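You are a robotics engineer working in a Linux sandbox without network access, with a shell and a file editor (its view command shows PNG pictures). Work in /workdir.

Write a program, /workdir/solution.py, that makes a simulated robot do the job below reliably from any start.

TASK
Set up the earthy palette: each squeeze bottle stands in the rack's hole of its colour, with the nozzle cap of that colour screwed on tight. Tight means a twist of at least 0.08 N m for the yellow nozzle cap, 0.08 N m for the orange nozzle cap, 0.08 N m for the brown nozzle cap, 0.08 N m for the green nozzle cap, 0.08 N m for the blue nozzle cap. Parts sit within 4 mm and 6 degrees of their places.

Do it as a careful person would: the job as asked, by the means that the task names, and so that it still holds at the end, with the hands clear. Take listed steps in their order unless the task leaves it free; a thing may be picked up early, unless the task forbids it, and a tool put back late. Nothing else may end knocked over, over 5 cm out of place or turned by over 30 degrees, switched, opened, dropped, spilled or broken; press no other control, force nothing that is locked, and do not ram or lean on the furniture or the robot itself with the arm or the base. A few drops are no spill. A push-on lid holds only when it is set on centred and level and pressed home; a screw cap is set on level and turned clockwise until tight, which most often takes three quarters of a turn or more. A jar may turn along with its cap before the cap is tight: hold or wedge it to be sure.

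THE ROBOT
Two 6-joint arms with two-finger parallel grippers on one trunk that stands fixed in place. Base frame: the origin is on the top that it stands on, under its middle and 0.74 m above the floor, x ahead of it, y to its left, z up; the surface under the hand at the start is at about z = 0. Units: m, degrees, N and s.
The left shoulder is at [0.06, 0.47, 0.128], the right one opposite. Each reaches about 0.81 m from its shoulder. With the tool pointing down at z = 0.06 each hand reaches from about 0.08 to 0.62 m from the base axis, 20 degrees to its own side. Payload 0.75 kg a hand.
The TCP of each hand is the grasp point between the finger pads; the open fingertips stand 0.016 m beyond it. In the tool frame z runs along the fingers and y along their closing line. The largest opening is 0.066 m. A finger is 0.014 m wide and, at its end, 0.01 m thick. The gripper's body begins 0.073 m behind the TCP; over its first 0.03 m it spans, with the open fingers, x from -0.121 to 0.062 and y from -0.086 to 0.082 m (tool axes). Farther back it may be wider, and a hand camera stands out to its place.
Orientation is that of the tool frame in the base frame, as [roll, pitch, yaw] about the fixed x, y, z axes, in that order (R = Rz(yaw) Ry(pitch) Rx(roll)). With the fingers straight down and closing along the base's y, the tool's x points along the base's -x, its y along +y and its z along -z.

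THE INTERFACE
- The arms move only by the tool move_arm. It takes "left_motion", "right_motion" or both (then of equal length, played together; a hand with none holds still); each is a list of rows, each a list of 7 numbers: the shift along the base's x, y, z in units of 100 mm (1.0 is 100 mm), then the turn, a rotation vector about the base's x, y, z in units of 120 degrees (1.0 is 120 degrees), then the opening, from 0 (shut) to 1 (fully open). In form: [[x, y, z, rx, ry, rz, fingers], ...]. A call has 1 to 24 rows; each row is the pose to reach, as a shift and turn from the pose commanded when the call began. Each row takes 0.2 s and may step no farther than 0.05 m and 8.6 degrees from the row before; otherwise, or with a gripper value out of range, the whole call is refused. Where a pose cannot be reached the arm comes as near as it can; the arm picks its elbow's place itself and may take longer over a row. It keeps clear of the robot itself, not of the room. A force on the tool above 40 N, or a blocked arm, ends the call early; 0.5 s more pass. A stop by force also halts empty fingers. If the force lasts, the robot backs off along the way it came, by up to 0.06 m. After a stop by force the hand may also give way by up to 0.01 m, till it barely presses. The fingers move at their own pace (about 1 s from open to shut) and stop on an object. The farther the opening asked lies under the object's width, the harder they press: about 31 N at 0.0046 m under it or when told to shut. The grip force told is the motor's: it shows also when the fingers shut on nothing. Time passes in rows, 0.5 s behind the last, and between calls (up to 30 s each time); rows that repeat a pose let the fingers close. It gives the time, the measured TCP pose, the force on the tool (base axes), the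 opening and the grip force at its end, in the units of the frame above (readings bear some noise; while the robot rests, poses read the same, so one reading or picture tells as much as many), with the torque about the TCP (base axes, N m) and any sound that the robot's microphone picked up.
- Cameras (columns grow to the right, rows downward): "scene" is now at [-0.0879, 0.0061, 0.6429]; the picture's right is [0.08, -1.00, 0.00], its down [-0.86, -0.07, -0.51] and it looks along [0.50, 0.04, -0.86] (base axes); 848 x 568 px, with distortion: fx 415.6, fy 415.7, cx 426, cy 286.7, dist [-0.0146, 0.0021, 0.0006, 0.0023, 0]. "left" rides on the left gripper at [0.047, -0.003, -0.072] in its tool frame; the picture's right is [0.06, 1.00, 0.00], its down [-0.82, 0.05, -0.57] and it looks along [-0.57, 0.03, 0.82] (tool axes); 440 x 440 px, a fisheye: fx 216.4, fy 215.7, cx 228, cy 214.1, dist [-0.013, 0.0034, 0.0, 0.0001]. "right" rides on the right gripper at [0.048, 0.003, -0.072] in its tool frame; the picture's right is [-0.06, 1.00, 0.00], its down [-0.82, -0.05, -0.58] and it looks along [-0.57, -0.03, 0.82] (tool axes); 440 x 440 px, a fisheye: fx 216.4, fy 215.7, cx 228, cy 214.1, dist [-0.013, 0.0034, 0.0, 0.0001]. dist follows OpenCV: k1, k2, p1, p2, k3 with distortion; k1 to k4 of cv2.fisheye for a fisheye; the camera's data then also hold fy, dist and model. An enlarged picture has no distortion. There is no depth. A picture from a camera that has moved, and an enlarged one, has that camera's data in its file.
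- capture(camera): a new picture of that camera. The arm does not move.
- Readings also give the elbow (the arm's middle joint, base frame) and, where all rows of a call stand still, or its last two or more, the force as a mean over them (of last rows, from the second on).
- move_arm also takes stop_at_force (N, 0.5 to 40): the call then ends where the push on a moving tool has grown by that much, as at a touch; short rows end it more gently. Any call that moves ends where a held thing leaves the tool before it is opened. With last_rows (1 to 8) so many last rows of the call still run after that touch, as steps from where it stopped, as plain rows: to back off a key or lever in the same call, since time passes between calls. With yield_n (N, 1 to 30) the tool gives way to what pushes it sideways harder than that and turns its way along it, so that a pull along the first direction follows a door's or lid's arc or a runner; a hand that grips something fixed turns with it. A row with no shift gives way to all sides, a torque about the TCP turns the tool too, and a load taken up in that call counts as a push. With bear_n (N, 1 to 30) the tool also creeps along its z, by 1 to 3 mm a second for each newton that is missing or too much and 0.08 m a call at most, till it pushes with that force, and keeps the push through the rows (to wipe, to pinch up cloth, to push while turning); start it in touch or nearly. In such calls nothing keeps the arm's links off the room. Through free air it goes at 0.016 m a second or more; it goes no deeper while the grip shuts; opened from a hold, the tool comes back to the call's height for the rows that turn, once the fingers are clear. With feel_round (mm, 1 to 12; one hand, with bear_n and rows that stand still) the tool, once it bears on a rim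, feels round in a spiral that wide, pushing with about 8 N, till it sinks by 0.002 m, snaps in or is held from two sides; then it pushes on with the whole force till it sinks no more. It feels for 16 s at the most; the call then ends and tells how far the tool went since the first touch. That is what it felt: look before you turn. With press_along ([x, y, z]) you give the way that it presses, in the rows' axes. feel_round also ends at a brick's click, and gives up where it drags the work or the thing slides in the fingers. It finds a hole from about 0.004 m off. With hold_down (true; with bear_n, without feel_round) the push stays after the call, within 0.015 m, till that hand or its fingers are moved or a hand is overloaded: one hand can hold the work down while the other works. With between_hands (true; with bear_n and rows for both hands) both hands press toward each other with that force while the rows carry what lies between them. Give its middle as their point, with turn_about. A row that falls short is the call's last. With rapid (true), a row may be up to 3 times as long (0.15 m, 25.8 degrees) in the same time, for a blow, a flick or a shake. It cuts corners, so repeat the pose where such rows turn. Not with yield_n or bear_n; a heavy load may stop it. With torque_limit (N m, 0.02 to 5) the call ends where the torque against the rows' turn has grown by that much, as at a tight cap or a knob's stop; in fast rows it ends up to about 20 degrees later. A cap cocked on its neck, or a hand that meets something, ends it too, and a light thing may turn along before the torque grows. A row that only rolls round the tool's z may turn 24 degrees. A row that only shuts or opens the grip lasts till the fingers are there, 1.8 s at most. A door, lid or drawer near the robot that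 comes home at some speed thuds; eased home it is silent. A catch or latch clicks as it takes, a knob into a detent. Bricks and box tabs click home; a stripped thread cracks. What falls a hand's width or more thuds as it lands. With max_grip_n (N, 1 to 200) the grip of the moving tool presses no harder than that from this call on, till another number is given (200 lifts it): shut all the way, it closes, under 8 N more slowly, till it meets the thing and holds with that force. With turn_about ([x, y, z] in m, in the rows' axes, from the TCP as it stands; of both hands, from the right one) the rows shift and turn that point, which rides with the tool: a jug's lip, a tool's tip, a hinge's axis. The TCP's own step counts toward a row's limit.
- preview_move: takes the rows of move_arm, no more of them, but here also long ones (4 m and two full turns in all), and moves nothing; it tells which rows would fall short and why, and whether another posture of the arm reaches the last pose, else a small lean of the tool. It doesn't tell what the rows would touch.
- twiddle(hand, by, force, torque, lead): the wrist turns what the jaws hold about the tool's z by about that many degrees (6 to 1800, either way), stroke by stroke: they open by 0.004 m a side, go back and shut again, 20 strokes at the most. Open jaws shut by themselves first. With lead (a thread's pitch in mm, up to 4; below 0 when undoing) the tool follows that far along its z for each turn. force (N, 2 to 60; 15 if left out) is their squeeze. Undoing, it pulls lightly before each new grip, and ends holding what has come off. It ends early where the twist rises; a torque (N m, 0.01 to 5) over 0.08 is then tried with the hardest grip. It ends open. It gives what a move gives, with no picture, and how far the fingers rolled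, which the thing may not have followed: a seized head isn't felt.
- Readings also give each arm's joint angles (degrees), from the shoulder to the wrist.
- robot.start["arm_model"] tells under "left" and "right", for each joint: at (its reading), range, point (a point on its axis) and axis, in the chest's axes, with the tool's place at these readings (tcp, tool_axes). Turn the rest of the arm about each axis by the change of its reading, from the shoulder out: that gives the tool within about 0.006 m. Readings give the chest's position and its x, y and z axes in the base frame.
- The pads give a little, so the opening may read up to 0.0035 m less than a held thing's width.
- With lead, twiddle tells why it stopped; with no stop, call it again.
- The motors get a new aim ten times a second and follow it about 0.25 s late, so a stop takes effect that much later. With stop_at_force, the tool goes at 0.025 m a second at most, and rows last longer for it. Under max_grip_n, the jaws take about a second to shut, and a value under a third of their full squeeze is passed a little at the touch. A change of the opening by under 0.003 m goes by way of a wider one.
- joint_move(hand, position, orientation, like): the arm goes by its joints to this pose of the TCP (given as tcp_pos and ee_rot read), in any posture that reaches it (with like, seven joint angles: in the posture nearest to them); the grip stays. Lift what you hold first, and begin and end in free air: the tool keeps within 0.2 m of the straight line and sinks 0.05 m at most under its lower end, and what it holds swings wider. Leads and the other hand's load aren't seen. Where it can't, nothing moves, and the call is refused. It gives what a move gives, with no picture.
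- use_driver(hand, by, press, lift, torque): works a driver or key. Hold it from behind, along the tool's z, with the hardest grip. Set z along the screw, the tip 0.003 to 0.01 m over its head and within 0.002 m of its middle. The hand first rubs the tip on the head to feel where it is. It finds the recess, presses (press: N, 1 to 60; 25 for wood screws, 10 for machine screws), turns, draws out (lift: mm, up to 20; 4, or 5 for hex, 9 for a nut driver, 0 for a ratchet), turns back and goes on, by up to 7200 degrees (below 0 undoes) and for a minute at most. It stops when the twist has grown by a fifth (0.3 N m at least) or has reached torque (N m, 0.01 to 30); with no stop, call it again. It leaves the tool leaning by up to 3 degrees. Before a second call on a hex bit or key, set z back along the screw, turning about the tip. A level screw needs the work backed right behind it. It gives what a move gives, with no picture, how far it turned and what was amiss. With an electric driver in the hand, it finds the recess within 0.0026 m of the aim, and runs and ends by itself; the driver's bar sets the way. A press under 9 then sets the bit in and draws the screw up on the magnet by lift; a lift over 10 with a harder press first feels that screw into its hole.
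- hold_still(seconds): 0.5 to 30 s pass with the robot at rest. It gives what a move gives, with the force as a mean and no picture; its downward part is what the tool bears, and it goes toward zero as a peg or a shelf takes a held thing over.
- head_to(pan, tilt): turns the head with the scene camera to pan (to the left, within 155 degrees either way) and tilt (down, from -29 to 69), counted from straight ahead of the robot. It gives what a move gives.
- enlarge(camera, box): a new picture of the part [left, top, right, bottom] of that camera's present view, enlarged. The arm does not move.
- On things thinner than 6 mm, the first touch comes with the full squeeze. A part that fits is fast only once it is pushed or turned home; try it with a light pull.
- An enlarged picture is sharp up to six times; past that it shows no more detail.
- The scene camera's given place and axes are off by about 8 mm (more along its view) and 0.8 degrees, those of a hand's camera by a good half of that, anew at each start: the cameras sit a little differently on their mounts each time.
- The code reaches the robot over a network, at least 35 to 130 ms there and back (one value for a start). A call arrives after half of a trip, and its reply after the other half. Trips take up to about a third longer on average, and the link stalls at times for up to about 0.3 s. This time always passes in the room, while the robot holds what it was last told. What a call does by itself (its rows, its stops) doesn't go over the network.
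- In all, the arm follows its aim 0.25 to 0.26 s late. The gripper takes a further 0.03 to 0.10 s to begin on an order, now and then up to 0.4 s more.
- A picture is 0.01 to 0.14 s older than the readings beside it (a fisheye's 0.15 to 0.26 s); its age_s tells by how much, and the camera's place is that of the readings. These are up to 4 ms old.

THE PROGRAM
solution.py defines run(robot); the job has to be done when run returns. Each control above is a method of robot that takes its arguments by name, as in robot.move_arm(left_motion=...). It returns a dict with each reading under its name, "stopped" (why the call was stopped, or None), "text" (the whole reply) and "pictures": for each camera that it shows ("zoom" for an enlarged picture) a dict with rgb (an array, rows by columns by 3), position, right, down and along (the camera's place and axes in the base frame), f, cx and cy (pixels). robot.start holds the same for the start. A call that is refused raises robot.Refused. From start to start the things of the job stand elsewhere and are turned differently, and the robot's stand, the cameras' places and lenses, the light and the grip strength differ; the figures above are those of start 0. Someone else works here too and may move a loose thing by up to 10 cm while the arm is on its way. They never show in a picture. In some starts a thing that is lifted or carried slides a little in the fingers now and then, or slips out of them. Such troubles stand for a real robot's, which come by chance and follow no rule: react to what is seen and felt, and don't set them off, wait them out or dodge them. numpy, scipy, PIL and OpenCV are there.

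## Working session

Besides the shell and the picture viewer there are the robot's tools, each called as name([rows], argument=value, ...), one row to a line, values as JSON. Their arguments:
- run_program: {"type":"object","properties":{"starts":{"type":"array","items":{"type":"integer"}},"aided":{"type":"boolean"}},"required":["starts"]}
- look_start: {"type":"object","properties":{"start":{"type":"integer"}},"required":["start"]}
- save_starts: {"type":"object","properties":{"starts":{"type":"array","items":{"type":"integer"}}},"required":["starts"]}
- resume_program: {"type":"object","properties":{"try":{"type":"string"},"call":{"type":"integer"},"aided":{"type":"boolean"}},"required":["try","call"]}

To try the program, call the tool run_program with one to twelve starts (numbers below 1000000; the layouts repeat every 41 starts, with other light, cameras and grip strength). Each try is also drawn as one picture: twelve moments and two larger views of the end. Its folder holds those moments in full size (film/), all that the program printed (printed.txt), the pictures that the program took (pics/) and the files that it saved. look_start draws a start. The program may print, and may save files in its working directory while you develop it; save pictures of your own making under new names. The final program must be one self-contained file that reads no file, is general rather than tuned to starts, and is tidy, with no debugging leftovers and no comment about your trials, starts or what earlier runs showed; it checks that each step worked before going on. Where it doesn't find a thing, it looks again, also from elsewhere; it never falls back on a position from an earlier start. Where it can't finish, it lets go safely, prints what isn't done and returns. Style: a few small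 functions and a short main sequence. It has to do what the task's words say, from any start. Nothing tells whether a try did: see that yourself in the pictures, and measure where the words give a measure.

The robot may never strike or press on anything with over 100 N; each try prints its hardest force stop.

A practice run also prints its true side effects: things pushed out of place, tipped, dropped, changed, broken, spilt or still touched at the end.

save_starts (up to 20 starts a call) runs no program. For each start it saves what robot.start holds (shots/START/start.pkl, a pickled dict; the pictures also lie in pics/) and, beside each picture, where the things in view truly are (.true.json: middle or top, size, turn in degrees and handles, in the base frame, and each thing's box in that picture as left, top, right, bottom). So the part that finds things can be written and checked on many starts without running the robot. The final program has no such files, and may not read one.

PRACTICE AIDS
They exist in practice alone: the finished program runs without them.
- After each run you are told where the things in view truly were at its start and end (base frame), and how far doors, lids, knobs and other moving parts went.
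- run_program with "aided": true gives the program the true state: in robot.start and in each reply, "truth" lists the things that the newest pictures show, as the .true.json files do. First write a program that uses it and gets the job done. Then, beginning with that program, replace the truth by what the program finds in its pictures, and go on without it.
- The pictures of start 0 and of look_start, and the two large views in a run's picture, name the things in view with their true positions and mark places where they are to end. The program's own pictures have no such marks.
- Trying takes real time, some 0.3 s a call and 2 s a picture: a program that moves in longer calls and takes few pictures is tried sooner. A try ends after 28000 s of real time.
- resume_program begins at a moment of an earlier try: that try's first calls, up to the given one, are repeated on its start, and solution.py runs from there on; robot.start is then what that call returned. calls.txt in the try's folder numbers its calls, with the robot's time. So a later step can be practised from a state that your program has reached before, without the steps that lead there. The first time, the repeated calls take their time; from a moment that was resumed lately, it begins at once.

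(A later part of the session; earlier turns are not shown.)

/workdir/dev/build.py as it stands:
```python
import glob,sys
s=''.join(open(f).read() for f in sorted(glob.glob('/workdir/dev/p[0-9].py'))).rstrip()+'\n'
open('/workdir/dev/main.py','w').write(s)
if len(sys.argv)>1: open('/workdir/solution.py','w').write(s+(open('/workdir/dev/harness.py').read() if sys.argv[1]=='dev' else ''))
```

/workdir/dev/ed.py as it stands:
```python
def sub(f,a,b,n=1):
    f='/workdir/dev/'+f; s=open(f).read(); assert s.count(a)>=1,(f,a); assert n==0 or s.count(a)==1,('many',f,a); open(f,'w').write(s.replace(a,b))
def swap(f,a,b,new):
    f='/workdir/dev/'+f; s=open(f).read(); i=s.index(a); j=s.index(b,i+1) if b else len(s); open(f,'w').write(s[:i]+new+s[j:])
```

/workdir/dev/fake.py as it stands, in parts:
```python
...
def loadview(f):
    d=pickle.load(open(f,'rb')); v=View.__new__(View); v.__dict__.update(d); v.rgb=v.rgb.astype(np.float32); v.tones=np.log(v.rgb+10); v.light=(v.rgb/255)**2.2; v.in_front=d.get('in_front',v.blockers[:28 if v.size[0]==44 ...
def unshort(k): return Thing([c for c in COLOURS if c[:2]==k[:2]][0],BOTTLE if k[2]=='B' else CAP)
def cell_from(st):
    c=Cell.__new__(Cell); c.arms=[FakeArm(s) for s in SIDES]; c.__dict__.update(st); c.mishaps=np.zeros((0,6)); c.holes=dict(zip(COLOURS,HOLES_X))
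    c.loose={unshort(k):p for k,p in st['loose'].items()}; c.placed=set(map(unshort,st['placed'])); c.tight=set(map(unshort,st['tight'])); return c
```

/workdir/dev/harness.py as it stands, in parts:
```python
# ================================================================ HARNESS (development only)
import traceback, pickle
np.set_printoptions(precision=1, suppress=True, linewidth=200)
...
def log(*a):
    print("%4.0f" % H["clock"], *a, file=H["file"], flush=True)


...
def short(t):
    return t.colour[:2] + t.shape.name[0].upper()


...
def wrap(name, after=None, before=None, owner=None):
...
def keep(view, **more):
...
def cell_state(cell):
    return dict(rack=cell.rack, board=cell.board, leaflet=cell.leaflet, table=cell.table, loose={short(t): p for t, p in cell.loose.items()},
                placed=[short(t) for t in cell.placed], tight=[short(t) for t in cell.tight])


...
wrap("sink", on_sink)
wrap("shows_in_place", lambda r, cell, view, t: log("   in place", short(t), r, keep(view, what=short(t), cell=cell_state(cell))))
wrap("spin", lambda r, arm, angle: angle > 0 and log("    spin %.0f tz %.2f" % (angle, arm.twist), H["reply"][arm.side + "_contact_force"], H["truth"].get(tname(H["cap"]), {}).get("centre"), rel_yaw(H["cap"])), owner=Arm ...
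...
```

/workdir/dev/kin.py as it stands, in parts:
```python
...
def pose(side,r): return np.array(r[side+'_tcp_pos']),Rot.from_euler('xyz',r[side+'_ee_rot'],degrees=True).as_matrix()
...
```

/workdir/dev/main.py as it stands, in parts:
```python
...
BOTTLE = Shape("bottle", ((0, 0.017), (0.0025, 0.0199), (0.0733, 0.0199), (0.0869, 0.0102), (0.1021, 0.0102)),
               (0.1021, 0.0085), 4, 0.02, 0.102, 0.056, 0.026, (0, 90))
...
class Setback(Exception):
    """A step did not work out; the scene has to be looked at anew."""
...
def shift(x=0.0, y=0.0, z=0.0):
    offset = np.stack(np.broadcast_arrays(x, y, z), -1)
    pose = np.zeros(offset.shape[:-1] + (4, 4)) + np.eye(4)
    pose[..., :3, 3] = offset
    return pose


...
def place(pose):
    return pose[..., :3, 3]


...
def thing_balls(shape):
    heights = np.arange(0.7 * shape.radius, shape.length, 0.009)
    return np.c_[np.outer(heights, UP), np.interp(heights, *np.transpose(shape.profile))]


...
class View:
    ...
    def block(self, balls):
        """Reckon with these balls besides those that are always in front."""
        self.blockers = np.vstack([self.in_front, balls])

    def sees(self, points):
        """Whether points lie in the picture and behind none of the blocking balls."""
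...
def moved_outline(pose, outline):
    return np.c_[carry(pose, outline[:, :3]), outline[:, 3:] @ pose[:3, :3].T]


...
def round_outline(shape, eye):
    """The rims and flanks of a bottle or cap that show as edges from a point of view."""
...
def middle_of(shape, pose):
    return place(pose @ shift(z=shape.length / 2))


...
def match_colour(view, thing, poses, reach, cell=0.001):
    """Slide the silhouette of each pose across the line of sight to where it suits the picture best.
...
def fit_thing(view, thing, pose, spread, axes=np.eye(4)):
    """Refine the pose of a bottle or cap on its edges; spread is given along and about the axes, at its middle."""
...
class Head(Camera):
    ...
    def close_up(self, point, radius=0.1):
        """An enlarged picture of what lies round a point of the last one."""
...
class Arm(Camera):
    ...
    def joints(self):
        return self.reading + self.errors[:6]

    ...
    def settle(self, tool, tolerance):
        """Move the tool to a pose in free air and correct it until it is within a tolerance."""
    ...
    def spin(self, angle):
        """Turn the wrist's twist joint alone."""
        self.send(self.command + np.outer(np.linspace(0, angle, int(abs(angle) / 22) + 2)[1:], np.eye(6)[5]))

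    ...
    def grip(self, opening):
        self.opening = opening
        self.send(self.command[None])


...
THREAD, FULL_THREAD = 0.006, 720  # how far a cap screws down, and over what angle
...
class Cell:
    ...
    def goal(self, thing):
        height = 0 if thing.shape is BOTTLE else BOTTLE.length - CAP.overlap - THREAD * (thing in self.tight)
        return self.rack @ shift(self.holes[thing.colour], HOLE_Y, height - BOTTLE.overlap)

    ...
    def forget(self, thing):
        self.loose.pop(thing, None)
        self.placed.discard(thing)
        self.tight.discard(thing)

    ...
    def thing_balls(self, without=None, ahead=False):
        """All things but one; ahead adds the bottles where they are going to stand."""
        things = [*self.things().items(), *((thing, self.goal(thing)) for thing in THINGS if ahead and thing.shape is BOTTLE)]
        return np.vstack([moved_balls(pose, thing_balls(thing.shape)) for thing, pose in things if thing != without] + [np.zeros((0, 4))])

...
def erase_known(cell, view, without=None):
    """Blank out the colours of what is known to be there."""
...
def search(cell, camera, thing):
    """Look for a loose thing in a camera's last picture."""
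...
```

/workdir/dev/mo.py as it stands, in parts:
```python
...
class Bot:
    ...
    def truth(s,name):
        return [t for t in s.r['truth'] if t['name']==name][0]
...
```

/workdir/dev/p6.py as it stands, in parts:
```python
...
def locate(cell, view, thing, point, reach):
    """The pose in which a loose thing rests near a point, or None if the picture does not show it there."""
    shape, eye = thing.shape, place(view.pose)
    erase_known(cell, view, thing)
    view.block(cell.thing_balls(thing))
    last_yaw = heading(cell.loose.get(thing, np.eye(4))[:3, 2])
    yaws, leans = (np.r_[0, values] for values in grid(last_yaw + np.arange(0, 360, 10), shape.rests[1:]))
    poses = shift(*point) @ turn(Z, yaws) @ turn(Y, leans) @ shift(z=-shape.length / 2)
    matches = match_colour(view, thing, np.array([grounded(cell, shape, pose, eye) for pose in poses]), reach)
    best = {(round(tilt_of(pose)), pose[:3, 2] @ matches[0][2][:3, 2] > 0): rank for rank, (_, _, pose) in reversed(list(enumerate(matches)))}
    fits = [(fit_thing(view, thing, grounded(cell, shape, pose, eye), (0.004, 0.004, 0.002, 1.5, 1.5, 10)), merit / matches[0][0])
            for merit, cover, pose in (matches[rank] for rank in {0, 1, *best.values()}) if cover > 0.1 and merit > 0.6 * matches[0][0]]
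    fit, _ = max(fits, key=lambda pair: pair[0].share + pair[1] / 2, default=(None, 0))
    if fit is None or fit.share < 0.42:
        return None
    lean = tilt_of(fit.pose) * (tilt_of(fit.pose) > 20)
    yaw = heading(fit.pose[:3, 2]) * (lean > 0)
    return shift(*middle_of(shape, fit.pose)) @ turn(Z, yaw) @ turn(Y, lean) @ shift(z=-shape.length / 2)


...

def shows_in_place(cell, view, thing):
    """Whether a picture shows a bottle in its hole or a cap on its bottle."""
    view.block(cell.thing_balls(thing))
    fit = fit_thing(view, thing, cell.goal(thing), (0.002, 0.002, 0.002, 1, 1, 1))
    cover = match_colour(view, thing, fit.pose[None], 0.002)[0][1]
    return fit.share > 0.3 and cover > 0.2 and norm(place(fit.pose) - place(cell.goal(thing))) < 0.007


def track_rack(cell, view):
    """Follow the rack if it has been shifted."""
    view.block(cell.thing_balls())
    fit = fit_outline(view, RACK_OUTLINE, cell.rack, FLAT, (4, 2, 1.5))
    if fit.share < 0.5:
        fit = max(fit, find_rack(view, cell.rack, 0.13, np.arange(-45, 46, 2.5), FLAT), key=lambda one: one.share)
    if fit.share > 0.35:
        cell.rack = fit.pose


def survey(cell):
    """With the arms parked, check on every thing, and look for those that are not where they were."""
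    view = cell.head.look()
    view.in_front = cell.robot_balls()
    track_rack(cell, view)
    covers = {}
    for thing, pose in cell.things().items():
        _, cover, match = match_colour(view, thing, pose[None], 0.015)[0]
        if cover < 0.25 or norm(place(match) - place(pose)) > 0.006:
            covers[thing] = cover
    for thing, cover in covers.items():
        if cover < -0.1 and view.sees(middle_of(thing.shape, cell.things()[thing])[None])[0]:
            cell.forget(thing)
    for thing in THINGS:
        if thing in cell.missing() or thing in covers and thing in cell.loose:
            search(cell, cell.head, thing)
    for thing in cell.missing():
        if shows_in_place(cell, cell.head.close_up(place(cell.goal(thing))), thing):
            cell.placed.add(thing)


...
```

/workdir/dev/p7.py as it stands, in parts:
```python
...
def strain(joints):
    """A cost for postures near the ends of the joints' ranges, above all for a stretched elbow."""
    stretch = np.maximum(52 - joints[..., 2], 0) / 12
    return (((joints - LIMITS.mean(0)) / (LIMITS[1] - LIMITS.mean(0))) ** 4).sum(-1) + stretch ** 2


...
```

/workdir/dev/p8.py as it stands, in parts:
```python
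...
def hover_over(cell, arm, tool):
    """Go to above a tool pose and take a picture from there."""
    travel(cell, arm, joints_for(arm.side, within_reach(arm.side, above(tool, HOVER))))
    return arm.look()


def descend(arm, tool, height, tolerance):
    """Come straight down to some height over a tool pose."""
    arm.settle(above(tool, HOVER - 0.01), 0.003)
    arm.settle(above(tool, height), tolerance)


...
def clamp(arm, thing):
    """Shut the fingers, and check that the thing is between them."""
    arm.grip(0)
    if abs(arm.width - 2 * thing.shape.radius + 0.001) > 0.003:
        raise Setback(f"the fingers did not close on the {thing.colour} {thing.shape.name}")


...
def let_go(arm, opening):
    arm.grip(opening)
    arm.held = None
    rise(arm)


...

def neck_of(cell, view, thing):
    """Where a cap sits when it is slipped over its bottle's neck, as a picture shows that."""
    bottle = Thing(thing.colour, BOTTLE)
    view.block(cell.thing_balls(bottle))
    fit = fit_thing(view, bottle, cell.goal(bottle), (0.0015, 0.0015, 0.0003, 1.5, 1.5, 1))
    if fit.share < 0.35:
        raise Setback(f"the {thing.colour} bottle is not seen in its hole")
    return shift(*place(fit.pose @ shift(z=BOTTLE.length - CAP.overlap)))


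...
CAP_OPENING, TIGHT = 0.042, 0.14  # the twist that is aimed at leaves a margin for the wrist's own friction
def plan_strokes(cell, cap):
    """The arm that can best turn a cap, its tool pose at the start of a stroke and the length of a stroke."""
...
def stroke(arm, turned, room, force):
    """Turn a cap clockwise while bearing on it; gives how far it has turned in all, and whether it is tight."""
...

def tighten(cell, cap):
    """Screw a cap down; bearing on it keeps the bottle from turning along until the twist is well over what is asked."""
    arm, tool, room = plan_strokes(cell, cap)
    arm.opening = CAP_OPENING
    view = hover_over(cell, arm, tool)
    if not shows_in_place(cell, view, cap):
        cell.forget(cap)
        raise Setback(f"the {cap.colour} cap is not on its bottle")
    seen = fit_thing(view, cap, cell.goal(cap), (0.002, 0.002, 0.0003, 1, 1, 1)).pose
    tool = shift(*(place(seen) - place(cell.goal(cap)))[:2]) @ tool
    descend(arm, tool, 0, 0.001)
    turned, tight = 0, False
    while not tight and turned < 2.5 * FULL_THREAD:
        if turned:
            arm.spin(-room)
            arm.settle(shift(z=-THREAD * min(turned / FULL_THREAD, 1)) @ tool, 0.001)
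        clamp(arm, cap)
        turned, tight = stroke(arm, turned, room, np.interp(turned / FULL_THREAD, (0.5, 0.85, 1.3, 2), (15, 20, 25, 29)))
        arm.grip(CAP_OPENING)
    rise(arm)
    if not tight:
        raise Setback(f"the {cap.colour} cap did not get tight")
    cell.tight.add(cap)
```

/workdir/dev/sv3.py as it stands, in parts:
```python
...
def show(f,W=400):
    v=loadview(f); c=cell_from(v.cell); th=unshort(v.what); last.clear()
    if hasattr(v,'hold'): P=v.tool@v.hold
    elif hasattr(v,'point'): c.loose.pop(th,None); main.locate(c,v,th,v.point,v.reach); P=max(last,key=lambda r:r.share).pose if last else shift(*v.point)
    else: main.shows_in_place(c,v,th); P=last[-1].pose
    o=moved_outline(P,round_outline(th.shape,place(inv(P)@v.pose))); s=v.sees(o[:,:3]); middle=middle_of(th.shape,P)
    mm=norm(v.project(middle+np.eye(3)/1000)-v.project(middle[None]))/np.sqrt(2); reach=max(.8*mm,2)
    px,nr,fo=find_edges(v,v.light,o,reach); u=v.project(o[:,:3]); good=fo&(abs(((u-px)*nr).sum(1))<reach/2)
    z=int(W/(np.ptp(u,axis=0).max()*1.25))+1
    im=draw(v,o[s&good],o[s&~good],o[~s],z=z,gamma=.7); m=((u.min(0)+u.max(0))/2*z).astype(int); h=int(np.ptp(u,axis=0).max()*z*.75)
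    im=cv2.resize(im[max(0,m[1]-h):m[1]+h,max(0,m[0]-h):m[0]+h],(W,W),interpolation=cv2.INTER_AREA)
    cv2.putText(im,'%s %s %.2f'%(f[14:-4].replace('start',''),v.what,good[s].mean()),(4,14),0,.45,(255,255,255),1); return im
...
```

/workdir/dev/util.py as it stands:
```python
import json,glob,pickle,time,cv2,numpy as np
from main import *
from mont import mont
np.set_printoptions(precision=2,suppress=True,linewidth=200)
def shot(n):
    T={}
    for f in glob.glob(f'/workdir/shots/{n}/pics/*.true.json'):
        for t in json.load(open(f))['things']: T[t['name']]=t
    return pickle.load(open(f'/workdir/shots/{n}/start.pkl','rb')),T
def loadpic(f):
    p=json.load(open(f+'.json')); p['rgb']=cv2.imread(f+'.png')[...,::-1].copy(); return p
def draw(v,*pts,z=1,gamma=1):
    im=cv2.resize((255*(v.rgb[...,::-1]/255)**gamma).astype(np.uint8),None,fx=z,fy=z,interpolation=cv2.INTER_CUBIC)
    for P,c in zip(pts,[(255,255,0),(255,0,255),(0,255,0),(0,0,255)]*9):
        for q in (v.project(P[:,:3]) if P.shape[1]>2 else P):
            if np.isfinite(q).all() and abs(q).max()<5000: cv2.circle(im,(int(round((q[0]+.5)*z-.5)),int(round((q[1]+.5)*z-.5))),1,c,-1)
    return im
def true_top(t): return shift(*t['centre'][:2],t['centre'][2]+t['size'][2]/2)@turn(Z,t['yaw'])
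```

```bash
cd /workdir/dev; cat fake.py; cat > t33.py <<'EOF'
from fake import *
import sys,main
rows=[]
for d in sorted(sum((glob.glob('/workdir/runs/'+a+'*') for a in sys.argv[1:]),[])):
    for l in open(d+'/log.txt'):
        if 'in place' not in l: continue
        p=d+'/'+l.split()[-1]+'.pkl'
        v=loadview(p); c=cell_from(v.cell); th=unshort(v.what)
        t=v.truth.get(f"{th.colour} {'squeeze bottle' if th.shape is BOTTLE else 'nozzle cap'}")
        v.block(c.thing_balls(th))
        fit=fit_thing(v,th,c.goal(th),(0.002,0.002,0.002,1,1,1))
        cover=match_colour(v,th,fit.pose[None],0.002)[0][1]
        off=norm(place(fit.pose)-place(c.goal(th)))
        true=norm(middle_of(th.shape,c.goal(th))-t['centre'])
        rows.append((p[14:-4],v.what,'H' if v.fisheye else 'S',fit.share,cover,off*1000,true*1000))
for r in rows:
    if r[3]<.55 or r[4]<.45 or r[5]>3 or r[6]>12: print('%s %s %s share %.2f cover %.2f off %.1f true %.0f'%r)
a=np.array([r[3:] for r in rows]); print(len(a),np.percentile(a[a[:,3]<12],[0,5,50,95,100],axis=0))
EOF
OMP_NUM_THREADS=1 python t33.py 036 037; OMP_NUM_THREADS=1 python sv3.py 037_58 54 66
```

```text
from util import *
import main
class FakeArm:
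    def __init__(s,side): s.side=side; s.joints=parked(side); s.width=s.opening=WIDEST; s.held=None; s.hold=None
def thing_of(k): return Thing(k.split()[0],BOTTLE if 'squeeze' in k else CAP)
def fake_cell(n):
    st,T=shot(n); c=Cell.__new__(Cell); c.arms=[FakeArm(s) for s in SIDES]
    c.rack=true_top(T['paint bottle rack']); c.mishaps=np.zeros((0,6)); c.holes=dict(zip(COLOURS,HOLES_X)); c.loose={}; c.placed=set(); c.tight=set()
    lf=T['palette leaflet']['centre'] if 'palette leaflet' in T else [.57,0,0]
    c.board=true_top(T['bottle work board']) if 'bottle work board' in T else shift(.306,-.03,.014)@turn(Z,-90)
    c.leaflet=shift(lf[0]-.0965,lf[1],0)@turn(Z,-90)@turn(X,62)
    b=place(c.board); c.table=np.array([[-.05,b[1]-.62],[b[0]+.365,b[1]+.62]])
    F=pickle.load(open('/workdir/dev/furn.pkl','rb'))[n]; c.board=F['board']; c.table=F['table'].copy(); c.table[0,1]=max(c.table[0,1],c.table[1,1]-1.26)
    if n!=18: c.leaflet=F['leaflet']
    return c,T,st
def loadview(f):
    d=pickle.load(open(f,'rb')); v=View.__new__(View); v.__dict__.update(d); v.rgb=v.rgb.astype(np.float32); v.tones=np.log(v.rgb+10); v.light=(v.rgb/255)**2.2; v.in_front=d.get('in_front',v.blockers[:28 if v.size[0]==440 else 0]); return v
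def unshort(k): return Thing([c for c in COLOURS if c[:2]==k[:2]][0],BOTTLE if k[2]=='B' else CAP)
def cell_from(st):
    c=Cell.__new__(Cell); c.arms=[FakeArm(s) for s in SIDES]; c.__dict__.update(st); c.mishaps=np.zeros((0,6)); c.holes=dict(zip(COLOURS,HOLES_X))
    c.loose={unshort(k):p for k,p in st['loose'].items()}; c.placed=set(map(unshort,st['placed'])); c.tight=set(map(unshort,st['tight'])); return c
036_start19/v043 yeC H share 0.68 cover 0.98 off 3.1 true 3
037_start12/v080 grC H share 0.53 cover 1.00 off 1.1 true 4
037_start13/v046 yeC H share 0.66 cover 0.93 off 3.0 true 9
037_start2/v044 blC H share 0.55 cover 0.86 off 2.2 true 9
037_start2/v054 grC H share 0.54 cover 0.98 off 1.1 true 8
037_start58/v054 yeC H share 0.24 cover 0.97 off 2.7 true 6
037_start58/v066 orC H share 0.71 cover 0.91 off 3.4 true 5
037_start64/v046 orC H share 0.47 cover 0.94 off 3.0 true 4
037_start64/v056 blC H share 0.70 cover 0.95 off 3.1 true 7
037_start9/v039 brC H share 0.66 cover 0.92 off 3.2 true 4
037_start9/v054 grC H share 0.75 cover 0.99 off 3.0 true 3
94 [[0.24 0.52 0.45 0.3 ]
 [0.55 0.79 0.63 2.38]
 [0.71 0.95 1.66 5.94]
 [0.82 0.99 3.01 8.67]
 [0.88 1.   3.43 9.13]]
```

View /workdir/pics/a.png

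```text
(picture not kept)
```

```bash
cd /workdir/runs; sed -n 26,44p 037_start0/log.txt | cut -c1-170; awk '$2>262 && $2<292' 037_start0/trace.txt | cut -c1-190; echo; sed -n 50,62p 037_start16/log.txt | cut -c1-200
```

```text
 199    sink True [ 0.4 -0.6  0.6] 
 207 MOVE grB left cost 2.4 home lean 0 tilts [10. 10.] real 402
 216   locate grB [-1.5  0.3  2.7] tilt 0/0 v028
 226    hold [ 1.5  0.3 -0.9] tilt 1/1 pinch [-1.6  0.5  9.5] [ -9.7  -0.  -56.5] True v029
 236    sink True [-0.5 -0.1  1.1] 
 243 MOVE blB left cost 6.6 home lean 0 tilts [10. 10.] real 450
 252   locate blB [-0.5  1.   0.3] tilt 0/0 v030
 266    hold [ 2.3  0.9 -0.8] tilt 7/6 pinch [-0.1  1.1  7.3] [ -9.7  -0.  -56.5] True v031
 274 SETBACK the left arm was stopped: stopped in row 2 (left hand): the force on the tool passed its limit at 40 N (the readings are from after the stop); the commanded 
 274 RECOVER
 277 SETBACK the left arm was stopped: stopped in row 1 (left hand): the force on the tool passed its limit at 40 N (the readings are from after the stop); the commanded 
 277 RECOVER
 278 SETBACK the left arm was stopped: stopped in row 4 (left hand): the force on the tool passed its limit at 40 N (the readings are from after the stop); the commanded 
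 278 RECOVER
 279 SETBACK the left arm was stopped: stopped in row 4 (left hand): the force on the tool passed its limit at 40 N (the readings are from after the stop); the commanded 
 279 RECOVER
 285 MOVE blB left cost 3.4 [190.   0.  14.] lean 0 tilts [-1. 10.] real 508
 293    hold [ 1.4 -0.8  0.1] tilt 2/2 pinch [-0.4  0.5  7.5] [ -9.7   0.1 -56.5] True v032
 307 MOVE blB right cost 2.3 home lean 0 tilts [10. 10.] real 540
120 262.2 l 15 [ 409.5 -144.1  245.5] q [ 60.   39.9  44.3   1.8  37.4 -10.5] F [-15.7, 27.4, -8.8] T [0.31, 0.19, -0.07] w 38.6 
121 265.8 l 15 [303.4 -89.  163.7] q [66.6 46.9 30.5 -0.3 86.  13.1] F [-0.8, 2.7, -4.1] T [-0.28, -0.06, -0.01] w 38.6 
123 269.0 l 4 [295.2 -75.3 137.1] q [66.8 47.7 33.2 -0.5 88.8 13.7] F [-10.6, 24.2, -7.4] T [-0.26, -0.19, -0.04] w 38.6 
124 270.2 l 3 [296.7 -80.8 147.1] q [66.8 47.6 31.6 -0.3 88.4 13.7] F [13.9, -31.6, 5.9] T [0.35, 0.06, 0.0] w 38.6 
125 271.6 l 4 [295.2 -77.2 118.3] q [66.9 48.2 35.7 -0.3 86.3 13.7] F [4.0, -7.9, 5.7] T [0.27, 0.19, -0.03] w 38.6 
126 272.5 l 2 [295.3 -78.4 119.6] q [66.9 48.5 34.9 -0.2 86.6 13.7] F [-14.9, 33.4, -9.0] T [-0.24, -0.2, -0.01] w 38.6 
127 273.8 l 2 [295.  -78.3 101.7] q [66.9 48.6 38.2 -0.4 83.8 13.7] F [-11.8, 26.0, -9.7] T [-0.37, -0.19, 0.03] w 38.6 stopped in row 2 (left hand): the force on the tool passed its limit a
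128 276.0 l 7 [297.3 -81.8 182.6] q [66.9 46.4 27.5 -0.6 90.4 13.2] F [13.4, -32.5, 6.8] T [0.21, 0.18, -0.07] w 38.6 
129 276.6 l 17 [296.7 -81.  186.2] q [66.9 45.8 27.9 -0.6 90.3 13.1] F [-12.0, 29.4, -12.6] T [-0.23, -0.21, 0.02] w 38.6 stopped in row 1 (left hand): the force on the tool passed its limit
130 278.0 l 7 [297.3 -81.7 202.9] q [66.9 44.4 27.8 -0.6 89.6 13.1] F [0.8, -3.5, 4.4] T [0.27, 0.13, -0.03] w 38.6 stopped in row 4 (left hand): the force on the tool passed its limit at 40
131 279.3 l 7 [297.2 -80.4 208.7] q [66.9 42.2 31.  -0.5 87.4 13.1] F [-13.3, 31.7, -15.0] T [-0.26, -0.18, 0.02] w 38.6 stopped in row 4 (left hand): the force on the tool passed its limit 
132 283.3 l 17 [376.2 413.7 283.8] q [ 8.8 -8.2 88.7  2.1 96.9 -0.5] F [15.2, -2.4, 6.4] T [0.02, -0.31, 0.05] w 38.6 

 356 MOVE orB left cost 8.9 [355.   96.   33.9] lean 90 tilts [10. 10.] real 623
 372   locate orB [ 3.  -2.4 -0.6] tilt 88/90 v040
 385    hold [-1.  -2.5  0.8] tilt 91/92 pinch [ 0.  -0.1  7.2] [-56.2  -0.3  10.9] True v041
 398 MOVE orB right cost 7.9 home lean 0 tilts [40. 50.] real 672
 406   locate orB [-0.9 -0.3  1.4] tilt 89/90 v042
 421    hold [-4.9  2.5  2.6] tilt 1/1 pinch [-0. -0.  8.] [ 43.9  -0.  -36.8] False v043
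 421 SETBACK the orange bottle does not sit well in the fingers
 421 RECOVER
 430 MOVE orB right cost 4.5 [ 265. -135.   14.] lean 0 tilts [-1. 50.] real 710
 438    hold [-5.   2.9 -2.4] tilt 2/1 pinch [-5.  -0.2 12.6] [ 43.2   0.8 -37.7] True v044
 450 MOVE orB right cost 2.2 home lean 0 tilts [0. 0.] real 733
 455   locate orB [-1.9  0.2  1.6] tilt 0/0 v045
 464    hold [-1.7  1.7  0.3] tilt 1/0 pinch [-0.8 -0.8  7.9] [  0.2   0.7 -57.3] True v046
```

```bash
cd /workdir/runs; grep -A14 "TIGHTEN" 037_start0/log.txt | grep "TIGHT\|spin" | cut -c1-120 | head -40
```

```text
 478 TIGHTEN blC rel 221.0
 496     spin 320 tz 0.02 [-2.3, -3.9, 14.8] [0.299, -0.081, 0.136] 180.0
 509     spin 320 tz -0.01 [-2.6, -2.8, 13.6] [0.299, -0.082, 0.134] 139.0
 519     spin 60 tz 0.01 [2.7, 2.0, 25.1] [0.3, -0.08, 0.133] 198.0
 520     spin 20 tz 0.20 [2.5, 0.9, 24.0] [0.3, -0.079, 0.133] 216.0
 521     spin 20 tz 0.20 [0.1, -1.3, 24.7] [0.299, -0.079, 0.133] 222.0
 522     spin 20 tz 0.20 [-0.9, -2.4, 22.6] [0.299, -0.079, 0.133] 222.0
 526 TIGHT blC rel 221.0
 574 TIGHTEN grC rel 205.0
 594     spin 320 tz 0.05 [-5.4, -9.8, 11.3] [0.299, -0.019, 0.136] 166.0
 609     spin 320 tz 0.05 [-2.4, -4.4, 14.1] [0.299, -0.016, 0.133] 123.0
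 619     spin 60 tz 0.11 [-0.1, -0.9, 23.3] [0.299, -0.016, 0.133] 181.0
 620     spin 20 tz 0.19 [-5.5, -12.4, 19.7] [0.298, -0.015, 0.133] 194.0
 621     spin 20 tz 0.20 [-2.2, -5.5, 21.1] [0.299, -0.014, 0.133] 205.0
 625 TIGHT grC rel 205.0
 703 TIGHTEN yeC rel 72.0
 717     spin 320 tz 0.04 [1.5, -3.8, 14.9] [0.295, 0.175, 0.136] 31.0
 730     spin 320 tz 0.01 [-0.3, 0.8, 13.3] [0.295, 0.175, 0.133] 349.0
 741     spin 60 tz 0.02 [2.7, -2.6, 24.0] [0.295, 0.175, 0.133] 48.0
 742     spin 20 tz 0.15 [3.8, -4.8, 25.7] [0.295, 0.175, 0.133] 64.0
 743     spin 20 tz 0.13 [-0.1, -1.5, 23.9] [0.295, 0.175, 0.133] 65.0
 744     spin 20 tz 0.13 [1.1, -0.6, 22.5] [0.295, 0.176, 0.133] 66.0
 744     spin 20 tz 0.11 [-0.5, 0.5, 20.7] [0.295, 0.176, 0.133] 65.0
 745     spin 20 tz 0.14 [5.0, -4.8, 26.8] [0.295, 0.175, 0.133] 67.0
 746     spin 20 tz 0.16 [-1.3, 2.1, 17.8] [0.295, 0.176, 0.133] 70.0
 746     spin 20 tz 0.08 [-1.1, 0.7, 18.3] [0.295, 0.176, 0.133] 72.0
 747     spin 20 tz 0.15 [4.4, -5.4, 24.8] [0.295, 0.176, 0.133] 72.0
 748     spin 20 tz 0.14 [2.2, -0.7, 21.1] [0.295, 0.176, 0.133] 73.0
 749     spin 20 tz 0.15 [0.6, -0.4, 20.7] [0.295, 0.176, 0.133] 72.0
 823 TIGHTEN orC rel 353.0
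 840     spin 320 tz -0.02 [-0.5, 0.9, 14.2] [0.296, 0.111, 0.136] 311.0
 852     spin 320 tz -0.01 [1.5, -2.2, 14.8] [0.295, 0.112, 0.134] 270.0
 863     spin 60 tz 0.01 [0.9, -3.7, 23.6] [0.296, 0.112, 0.133] 330.0
 864     spin 20 tz 0.12 [-0.9, 1.1, 19.8] [0.296, 0.112, 0.133] 344.0
 865     spin 20 tz 0.15 [0.3, 0.7, 21.7] [0.296, 0.111, 0.133] 346.0
 865     spin 20 tz 0.13 [0.4, -1.9, 23.5] [0.296, 0.111, 0.133] 346.0
 866     spin 20 tz 0.16 [-0.3, -1.0, 21.8] [0.296, 0.111, 0.133] 346.0
 870 TIGHT orC rel 346.0
 947 TIGHTEN brC rel 246.0
 964     spin 320 tz 0.03 [-0.4, -1.8, 14.7] [0.298, 0.048, 0.136] 202.0
```

```bash
cd /workdir/dev; ls ../runs/037_start0 | grep -v "^v0" ; cat > t34.py <<'EOF'
import glob,re,sys,numpy as np
rows=[];pts=[]
for d in sorted(sum([glob.glob('/workdir/runs/%s_*'%r) for r in sys.argv[1:]],[])):
    seq=None
    for l in open(d+'/log.txt'):
        m=re.search(r'TIGHTEN (\w+) rel ([\d.]+)',l)
        if m: r0=float(m[2]); seq=[]; continue
        m=re.search(r'spin (\d+) tz (\S+) \[(.*?)\] \[(.*?)\] ([\d.]+)',l)
        if m and seq is not None: seq.append((float(m[1]),float(m[2]),(float(m[5])-r0+180)%360-180,float(m[3].split(',')[2]))); continue
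        m=re.search(r'TIGHT (\w+) rel ([\d.]+)',l)
        if m:
            s=np.array(seq); end=(float(m[2])-r0+180)%360-180
            rows.append((end,s[-3:,1].mean(),s[-1,1],s[-1,2]-s[-2,2],s[:,0].sum(),d[14:]+' '+m[1])); pts+= [p for p in seq if p[0]<=20]
for r in sorted(rows): print('end %4.0f mean3 %.2f last %.2f d %3.0f total %4.0f %s'%r)
p=np.array(pts)
for lo in range(-60,30,5):
    k=(p[:,2]>=lo)&(p[:,2]<lo+5)
    if k.any(): print(lo,k.sum(),'%.3f %.3f'%(p[k,1].mean(),p[k,1].std()))
EOF
python t34.py 037
```

```text
calls.txt
film
film.png
log.txt
moves.bin
pics
printed.txt
solution.py
trace.txt
end  -13 mean3 0.18 last 0.23 d   1 total  740 037_start9 blC
end  -10 mean3 0.16 last 0.18 d   0 total  760 037_start2 grC
end   -9 mean3 0.14 last 0.16 d   0 total  820 037_start13 orC
end   -8 mean3 0.14 last 0.18 d   0 total  740 037_start3 orC
end   -8 mean3 0.15 last 0.16 d  -1 total  780 037_start7 blC
end   -8 mean3 0.15 last 0.17 d   2 total  740 037_start64 blC
end   -8 mean3 0.16 last 0.16 d   1 total  760 037_start58 orC
end   -8 mean3 0.17 last 0.21 d   2 total  740 037_start3 blC
end   -7 mean3 0.14 last 0.12 d   1 total  760 037_start3 yeC
end   -7 mean3 0.15 last 0.16 d   0 total  780 037_start0 orC
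end   -7 mean3 0.15 last 0.17 d   2 total  740 037_start2 brC
end   -7 mean3 0.16 last 0.16 d   1 total  760 037_start9 brC
end   -6 mean3 0.14 last 0.21 d   5 total  760 037_start10 orC
end   -6 mean3 0.15 last 0.22 d   2 total  740 037_start5 yeC
end   -6 mean3 0.15 last 0.18 d   4 total  760 037_start2 yeC
end   -6 mean3 0.15 last 0.19 d   2 total  740 037_start12 orC
end   -4 mean3 0.15 last 0.19 d   3 total  740 037_start3 grC
end   -4 mean3 0.16 last 0.17 d   1 total  760 037_start9 yeC
end   -3 mean3 0.15 last 0.17 d   5 total  740 037_start12 yeC
end   -1 mean3 0.14 last 0.10 d   0 total  760 037_start16 orC
end   -1 mean3 0.15 last 0.12 d   0 total  760 037_start10 brC
end   -1 mean3 0.15 last 0.19 d   8 total  740 037_start64 brC
end   -1 mean3 0.16 last 0.14 d   0 total  760 037_start10 yeC
end   -1 mean3 0.16 last 0.20 d   1 total  760 037_start10 blC
end   -1 mean3 0.16 last 0.21 d   1 total  740 037_start12 brC
end   -1 mean3 0.17 last 0.28 d   9 total  740 037_start2 blC
end    0 mean3 0.14 last 0.19 d   0 total  900 037_start3 brC
end    0 mean3 0.15 last 0.18 d   5 total  740 037_start16 brC
end    0 mean3 0.15 last 0.19 d  -1 total  800 037_start0 brC
end    0 mean3 0.15 last 0.19 d   1 total  860 037_start13 grC
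end    0 mean3 0.15 last 0.15 d  -1 total  900 037_start0 yeC
end    0 mean3 0.15 last 0.15 d   1 total  760 037_start7 orC
end    0 mean3 0.15 last 0.16 d  -1 total  840 037_start10 grC
end    0 mean3 0.16 last 0.25 d   8 total  740 037_start5 brC
end    0 mean3 0.16 last 0.17 d  10 total  760 037_start13 blC
end    0 mean3 0.16 last 0.21 d   0 total  760 037_start7 grC
end    0 mean3 0.16 last 0.21 d   5 total  740 037_start64 yeC
end    0 mean3 0.17 last 0.20 d  11 total  740 037_start0 grC
end    0 mean3 0.17 last 0.22 d   5 total  760 037_start64 grC
end    0 mean3 0.17 last 0.23 d   8 total  740 037_start5 grC
end    0 mean3 0.17 last 0.18 d   5 total  740 037_start5 orC
end    0 mean3 0.17 last 0.21 d   9 total  740 037_start2 orC
end    0 mean3 0.17 last 0.23 d   7 total  740 037_start58 blC
end    0 mean3 0.18 last 0.24 d   0 total  760 037_start5 blC
end    0 mean3 0.18 last 0.16 d   3 total  760 037_start7 yeC
end    0 mean3 0.18 last 0.21 d   0 total  760 037_start12 blC
end    0 mean3 0.18 last 0.23 d   7 total  740 037_start7 brC
end    0 mean3 0.19 last 0.22 d   4 total  740 037_start9 grC
end    0 mean3 0.20 last 0.20 d   0 total  760 037_start0 blC
end    0 mean3 0.20 last 0.25 d   0 total  760 037_start12 grC
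end    1 mean3 0.14 last 0.19 d   1 total  780 037_start16 grC
end    1 mean3 0.15 last 0.16 d   7 total  760 037_start13 brC
end    1 mean3 0.15 last 0.19 d   0 total  800 037_start13 yeC
end    1 mean3 0.15 last 0.17 d   4 total  760 037_start9 orC
end    1 mean3 0.16 last 0.19 d   0 total  820 037_start16 yeC
end    1 mean3 0.16 last 0.26 d   4 total  740 037_start64 orC
end    1 mean3 0.18 last 0.21 d   0 total  760 037_start16 blC
-20 1 0.090 0.000
-15 20 0.139 0.038
-10 67 0.155 0.030
-5 31 0.181 0.042
0 65 0.164 0.044
```

```bash
cd /workdir/dev; sed -n 85,100p ../runs/037_start58/log.txt | cut -c1-150;  OMP_NUM_THREADS=1 python sv3.py 037_16 43 44 037_58 55 56 57 58
```

```text
 616 SETBACK the yellow cap is not on its bottle
 616 RECOVER
 624   locate yeC [  84.1   25.7 -101. ] tilt 0/0 v055
 624 MOVE yeC left cost 4.1 home lean 0 tilts [0. 0.] real 948
 630   locate yeC NONE v056
 630 SETBACK the yellow cap is no longer there
 630 RECOVER
 637   locate yeC [  84.3   25.7 -101.1] tilt 0/0 v057
 637 MOVE yeC left cost 4.3 home lean 0 tilts [0. 0.] real 965
 644   locate yeC NONE v058
 644 SETBACK the yellow cap is no longer there
 644 RECOVER
 651   locate yeC [  83.5   25.4 -101.2] tilt 0/0 v059
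 651 MOVE yeC left cost 7.5 home lean 0 tilts [0. 0.] real 982
 657   locate yeC NONE v060
 657 SETBACK the yellow cap is no longer there
```

View /workdir/pics/a.png

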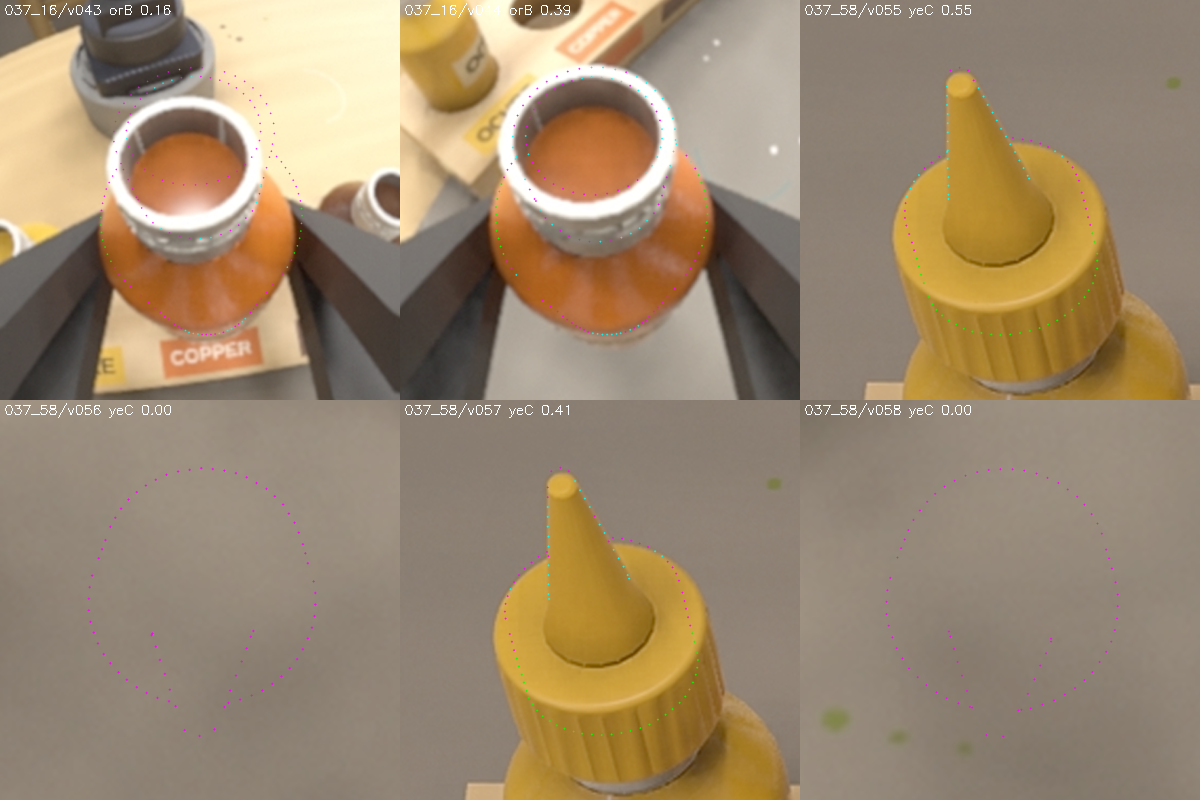

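```bash
cd /workdir/dev; cat ed.py; cat > e5.py <<'EOF'
from ed import *
swap('p6.py','def shows_in_place','def track_rack','''def fit_in_place(cell, view, thing):
    """How a bottle in its hole, or a cap on its bottle, fits a picture; the share is 0 without its colour there."""
    view.block(cell.thing_balls(thing))
    fit = fit_thing(view, thing, cell.goal(thing), (0.002, 0.002, 0.002, 1, 1, 1))
    there = fit.share and norm(place(fit.pose) - place(cell.goal(thing))) < 0.007
    return fit if there and match_colour(view, thing, fit.pose[None], 0.002)[0][1] > 0.2 else fit._replace(share=0.0)


''')
sub('p6.py','if fit is None or fit.share < 0.42:','if fit is None or fit.share < max(0.42, fit_in_place(cell, view, thing).share):')
sub('p6.py','if shows_in_place(cell, cell.head.close_up(place(cell.goal(thing))), thing):','if fit_in_place(cell, cell.head.close_up(place(cell.goal(thing))), thing).share > 0.3:')
sub('p7.py','52 - joints[..., 2], 0) / 12','52 - joints[..., 2], 0) / 8')
EOF
python e5.py; python build.py; cat > t35.py <<'EOF'
from fake import *
import sys,main
fi=main.fit_in_place; last=[]
def f(*a):
    r=fi(*a); last.append(r.share); return r
main.fit_in_place=f
for k in (55,57,59):
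    v=loadview('/workdir/runs/037_start58/v%03d.pkl'%k); c=cell_from(v.cell); th=unshort(v.what); c.loose.pop(th,None)
    print(main.locate(c,v,th,v.point,v.reach) is None,last[-1])
EOF
OMP_NUM_THREADS=1 python t35.py
```

```text
def sub(f,a,b,n=1):
    f='/workdir/dev/'+f; s=open(f).read(); assert s.count(a)>=1,(f,a); assert n==0 or s.count(a)==1,('many',f,a); open(f,'w').write(s.replace(a,b))
def swap(f,a,b,new):
    f='/workdir/dev/'+f; s=open(f).read(); i=s.index(a); j=s.index(b,i+1) if b else len(s); open(f,'w').write(s[:i]+new+s[j:])
False 0.0
False 0.0
False 0.0
```

```bash
cd /workdir/dev; cat > t35.py <<'EOF'
from fake import *
import sys,main
for k in (55,57,59):
    v=loadview('/workdir/runs/037_start58/v%03d.pkl'%k); c=cell_from(v.cell); th=unshort(v.what); c.loose.pop(th,None)
    for er in (0,1):
        if er: erase_known(c,v,th)
        v.block(c.thing_balls(th))
        fit = fit_thing(v, th, c.goal(th), (0.002, 0.002, 0.002, 1, 1, 1))
        print(k,er,fit.share,(place(fit.pose)-place(c.goal(th)))*1000,match_colour(v, th, fit.pose[None], 0.002)[0][1], len(v.blockers), len(v.in_front))
ims=[]
o=moved_outline(fit.pose,round_outline(th.shape,place(inv(fit.pose)@v.pose))); s=v.sees(o[:,:3])
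g=moved_outline(c.goal(th),round_outline(th.shape,place(inv(c.goal(th))@v.pose)))
cv2.imwrite('/workdir/pics/a.png',draw(v,o[s],o[~s],g))
EOF
OMP_NUM_THREADS=1 python t35.py
```

```text
55 0 0.7222222222222222 [-0.91 -1.22 -1.27] 0.9092751 70 0
55 1 0.7555555555555555 [-1.37 -1.38 -0.77] 0.17449756 70 0
57 0 0.7555555555555555 [-1.1  -1.27 -1.13] 0.9056714 70 0
57 1 0.7 [-1.38 -1.37 -0.81] 0.1734641 70 0
59 0 0.8333333333333334 [-1.21 -1.26 -1.04] 0.90917724 70 0
59 1 0.6888888888888889 [-1.39 -1.36 -0.78] 0.17158012 70 0
```

View /workdir/pics/a.png

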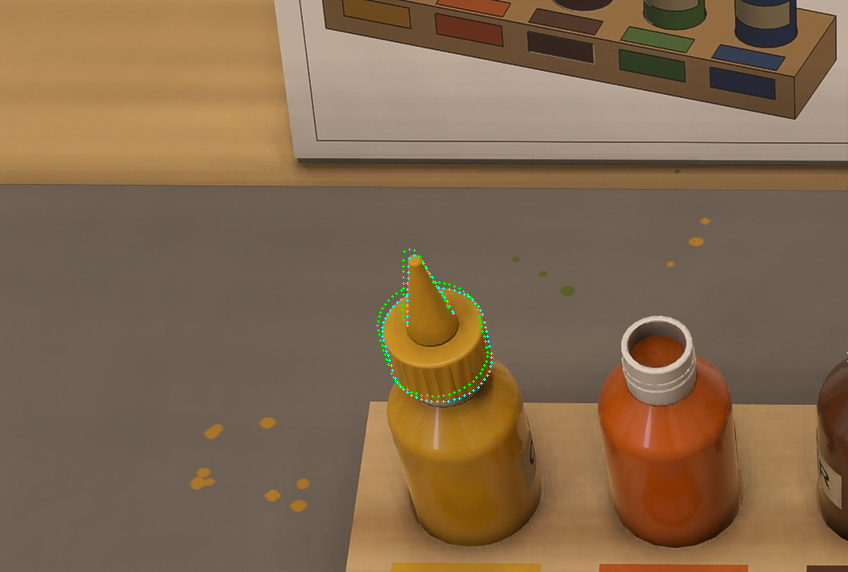

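```bash
cd /workdir/dev; cat > e5.py <<'EOF'
from ed import *
sub('p6.py','fit.pose[None], 0.002)[0][1] > 0.2 else','fit.pose[None], 0.002)[0][1] > 0.1 else')
sub('p6.py','thing).share > 0.3:','thing).share > 0.45:')
sub('p8.py','''        track_rack(cell, view)
        if norm(place(cell.goal(thing)) - place(move.target)) > 0.012:
            raise Setback("the rack has been moved")
''','''        check_rack(cell, view, thing, move.target)
''')
sub('p8.py','def neck_of(','''def check_rack(cell, view, thing, target):
    """Check that a thing's place in the rack is still where it was planned for."""
    track_rack(cell, view)
    if norm(place(cell.goal(thing)) - place(target)) > 0.012:
        raise Setback("the rack has been moved")


def neck_of(''')
swap('p8.py','def tighten(',None,'''def tighten(cell, cap):
    """Screw a cap down; bearing on it keeps the bottle from turning along until the twist is well over what is asked."""
    (arm, tool, room), target = plan_strokes(cell, cap), cell.goal(cap)
    arm.opening = CAP_OPENING
    view = hover_over(cell, arm, tool)
    check_rack(cell, view, cap, target)
    seen = fit_in_place(cell, view, cap)
    tool = shift(*(place(seen.pose if seen.share > 0.35 else cell.goal(cap)) - place(target))[:2]) @ tool
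    descend(arm, tool, 0, 0.001)
    cell.forget(cap)
    clamp(arm, cap)
    cell.placed.add(cap)
    turned = 0
    while turned < 2.5 * FULL_THREAD:
        turned, tight = stroke(arm, turned, room, np.interp(turned / FULL_THREAD, (0.5, 0.85, 1.3, 2), (15, 22, 26, 29)))
        if tight:
            cell.tight.add(cap)
            return let_go(arm, CAP_OPENING)
        arm.grip(CAP_OPENING)
        arm.spin(-room)
        arm.settle(shift(z=-THREAD * min(turned / FULL_THREAD, 1)) @ tool, 0.001)
        clamp(arm, cap)
    raise Setback(f"the {cap.colour} cap did not get tight")


''')
sub('harness.py','wrap("shows_in_place", lambda r, cell, view, t: log("   in place", short(t), r, keep(view, what=short(t), cell=cell_state(cell))))',
 'wrap("fit_in_place", lambda r, cell, view, t: (r.share or sys._getframe(2).f_code.co_name != "locate") and log("   in place", short(t), "%.2f" % r.share, keep(view, what=short(t), cell=cell_state(cell))))')
sub('harness.py','import traceback, pickle','import traceback, pickle, sys')
sub('sv3.py','main.shows_in_place','main.fit_in_place')
EOF
python e5.py; python build.py;  sed -n '/^def fit_in_place/,/^def track/p' p6.py; (OMP_NUM_THREADS=1 python bench.py 036 037_start5 037_start1 037_start0)
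```

```text
def fit_in_place(cell, view, thing):
    """How a bottle in its hole, or a cap on its bottle, fits a picture; the share is 0 without its colour there."""
    view.block(cell.thing_balls(thing))
    fit = fit_thing(view, thing, cell.goal(thing), (0.002, 0.002, 0.002, 1, 1, 1))
    there = fit.share and norm(place(fit.pose) - place(cell.goal(thing))) < 0.007
    return fit if there and match_colour(view, thing, fit.pose[None], 0.002)[0][1] > 0.1 else fit._replace(share=0.0)


def track_rack(cell, view):
ok 401 [0.47 0.53 0.64 0.76 0.89 0.96]
none 12 [0.   0.   0.   0.   0.13 0.3 ]
ok 036_start11/v027 yeB H 0.51 6
ok 036_start22/v036 blB H 0.53 2
ok 036_start6/v052 yeC H 0.48 3
ok 036_start6/v054 yeC H 0.53 1
ok 036_start6/v057 yeC H 0.53 2
WRONG 037_start0/v048 brC H 0.84 29
ok 037_start12/v060 yeC H 0.50 2
ok 037_start12/v076 grC H 0.52 3
ok 037_start16/v026 brB H 0.54 4
ok 037_start5/v047 yeC H 0.47 2
ok 037_start5/v055 grC H 0.47 2
miss 037_start58/v055 yeC S 0.76 9
miss 037_start58/v057 yeC S 0.70 9
miss 037_start58/v059 yeC S 0.69 9
miss 037_start58/v061 yeC S 0.76 9
miss 037_start58/v068 yeC S 0.79 10
miss 037_start58/v070 yeC S 0.79 10
miss 037_start58/v072 yeC S 0.79 10
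0.92 s each
```

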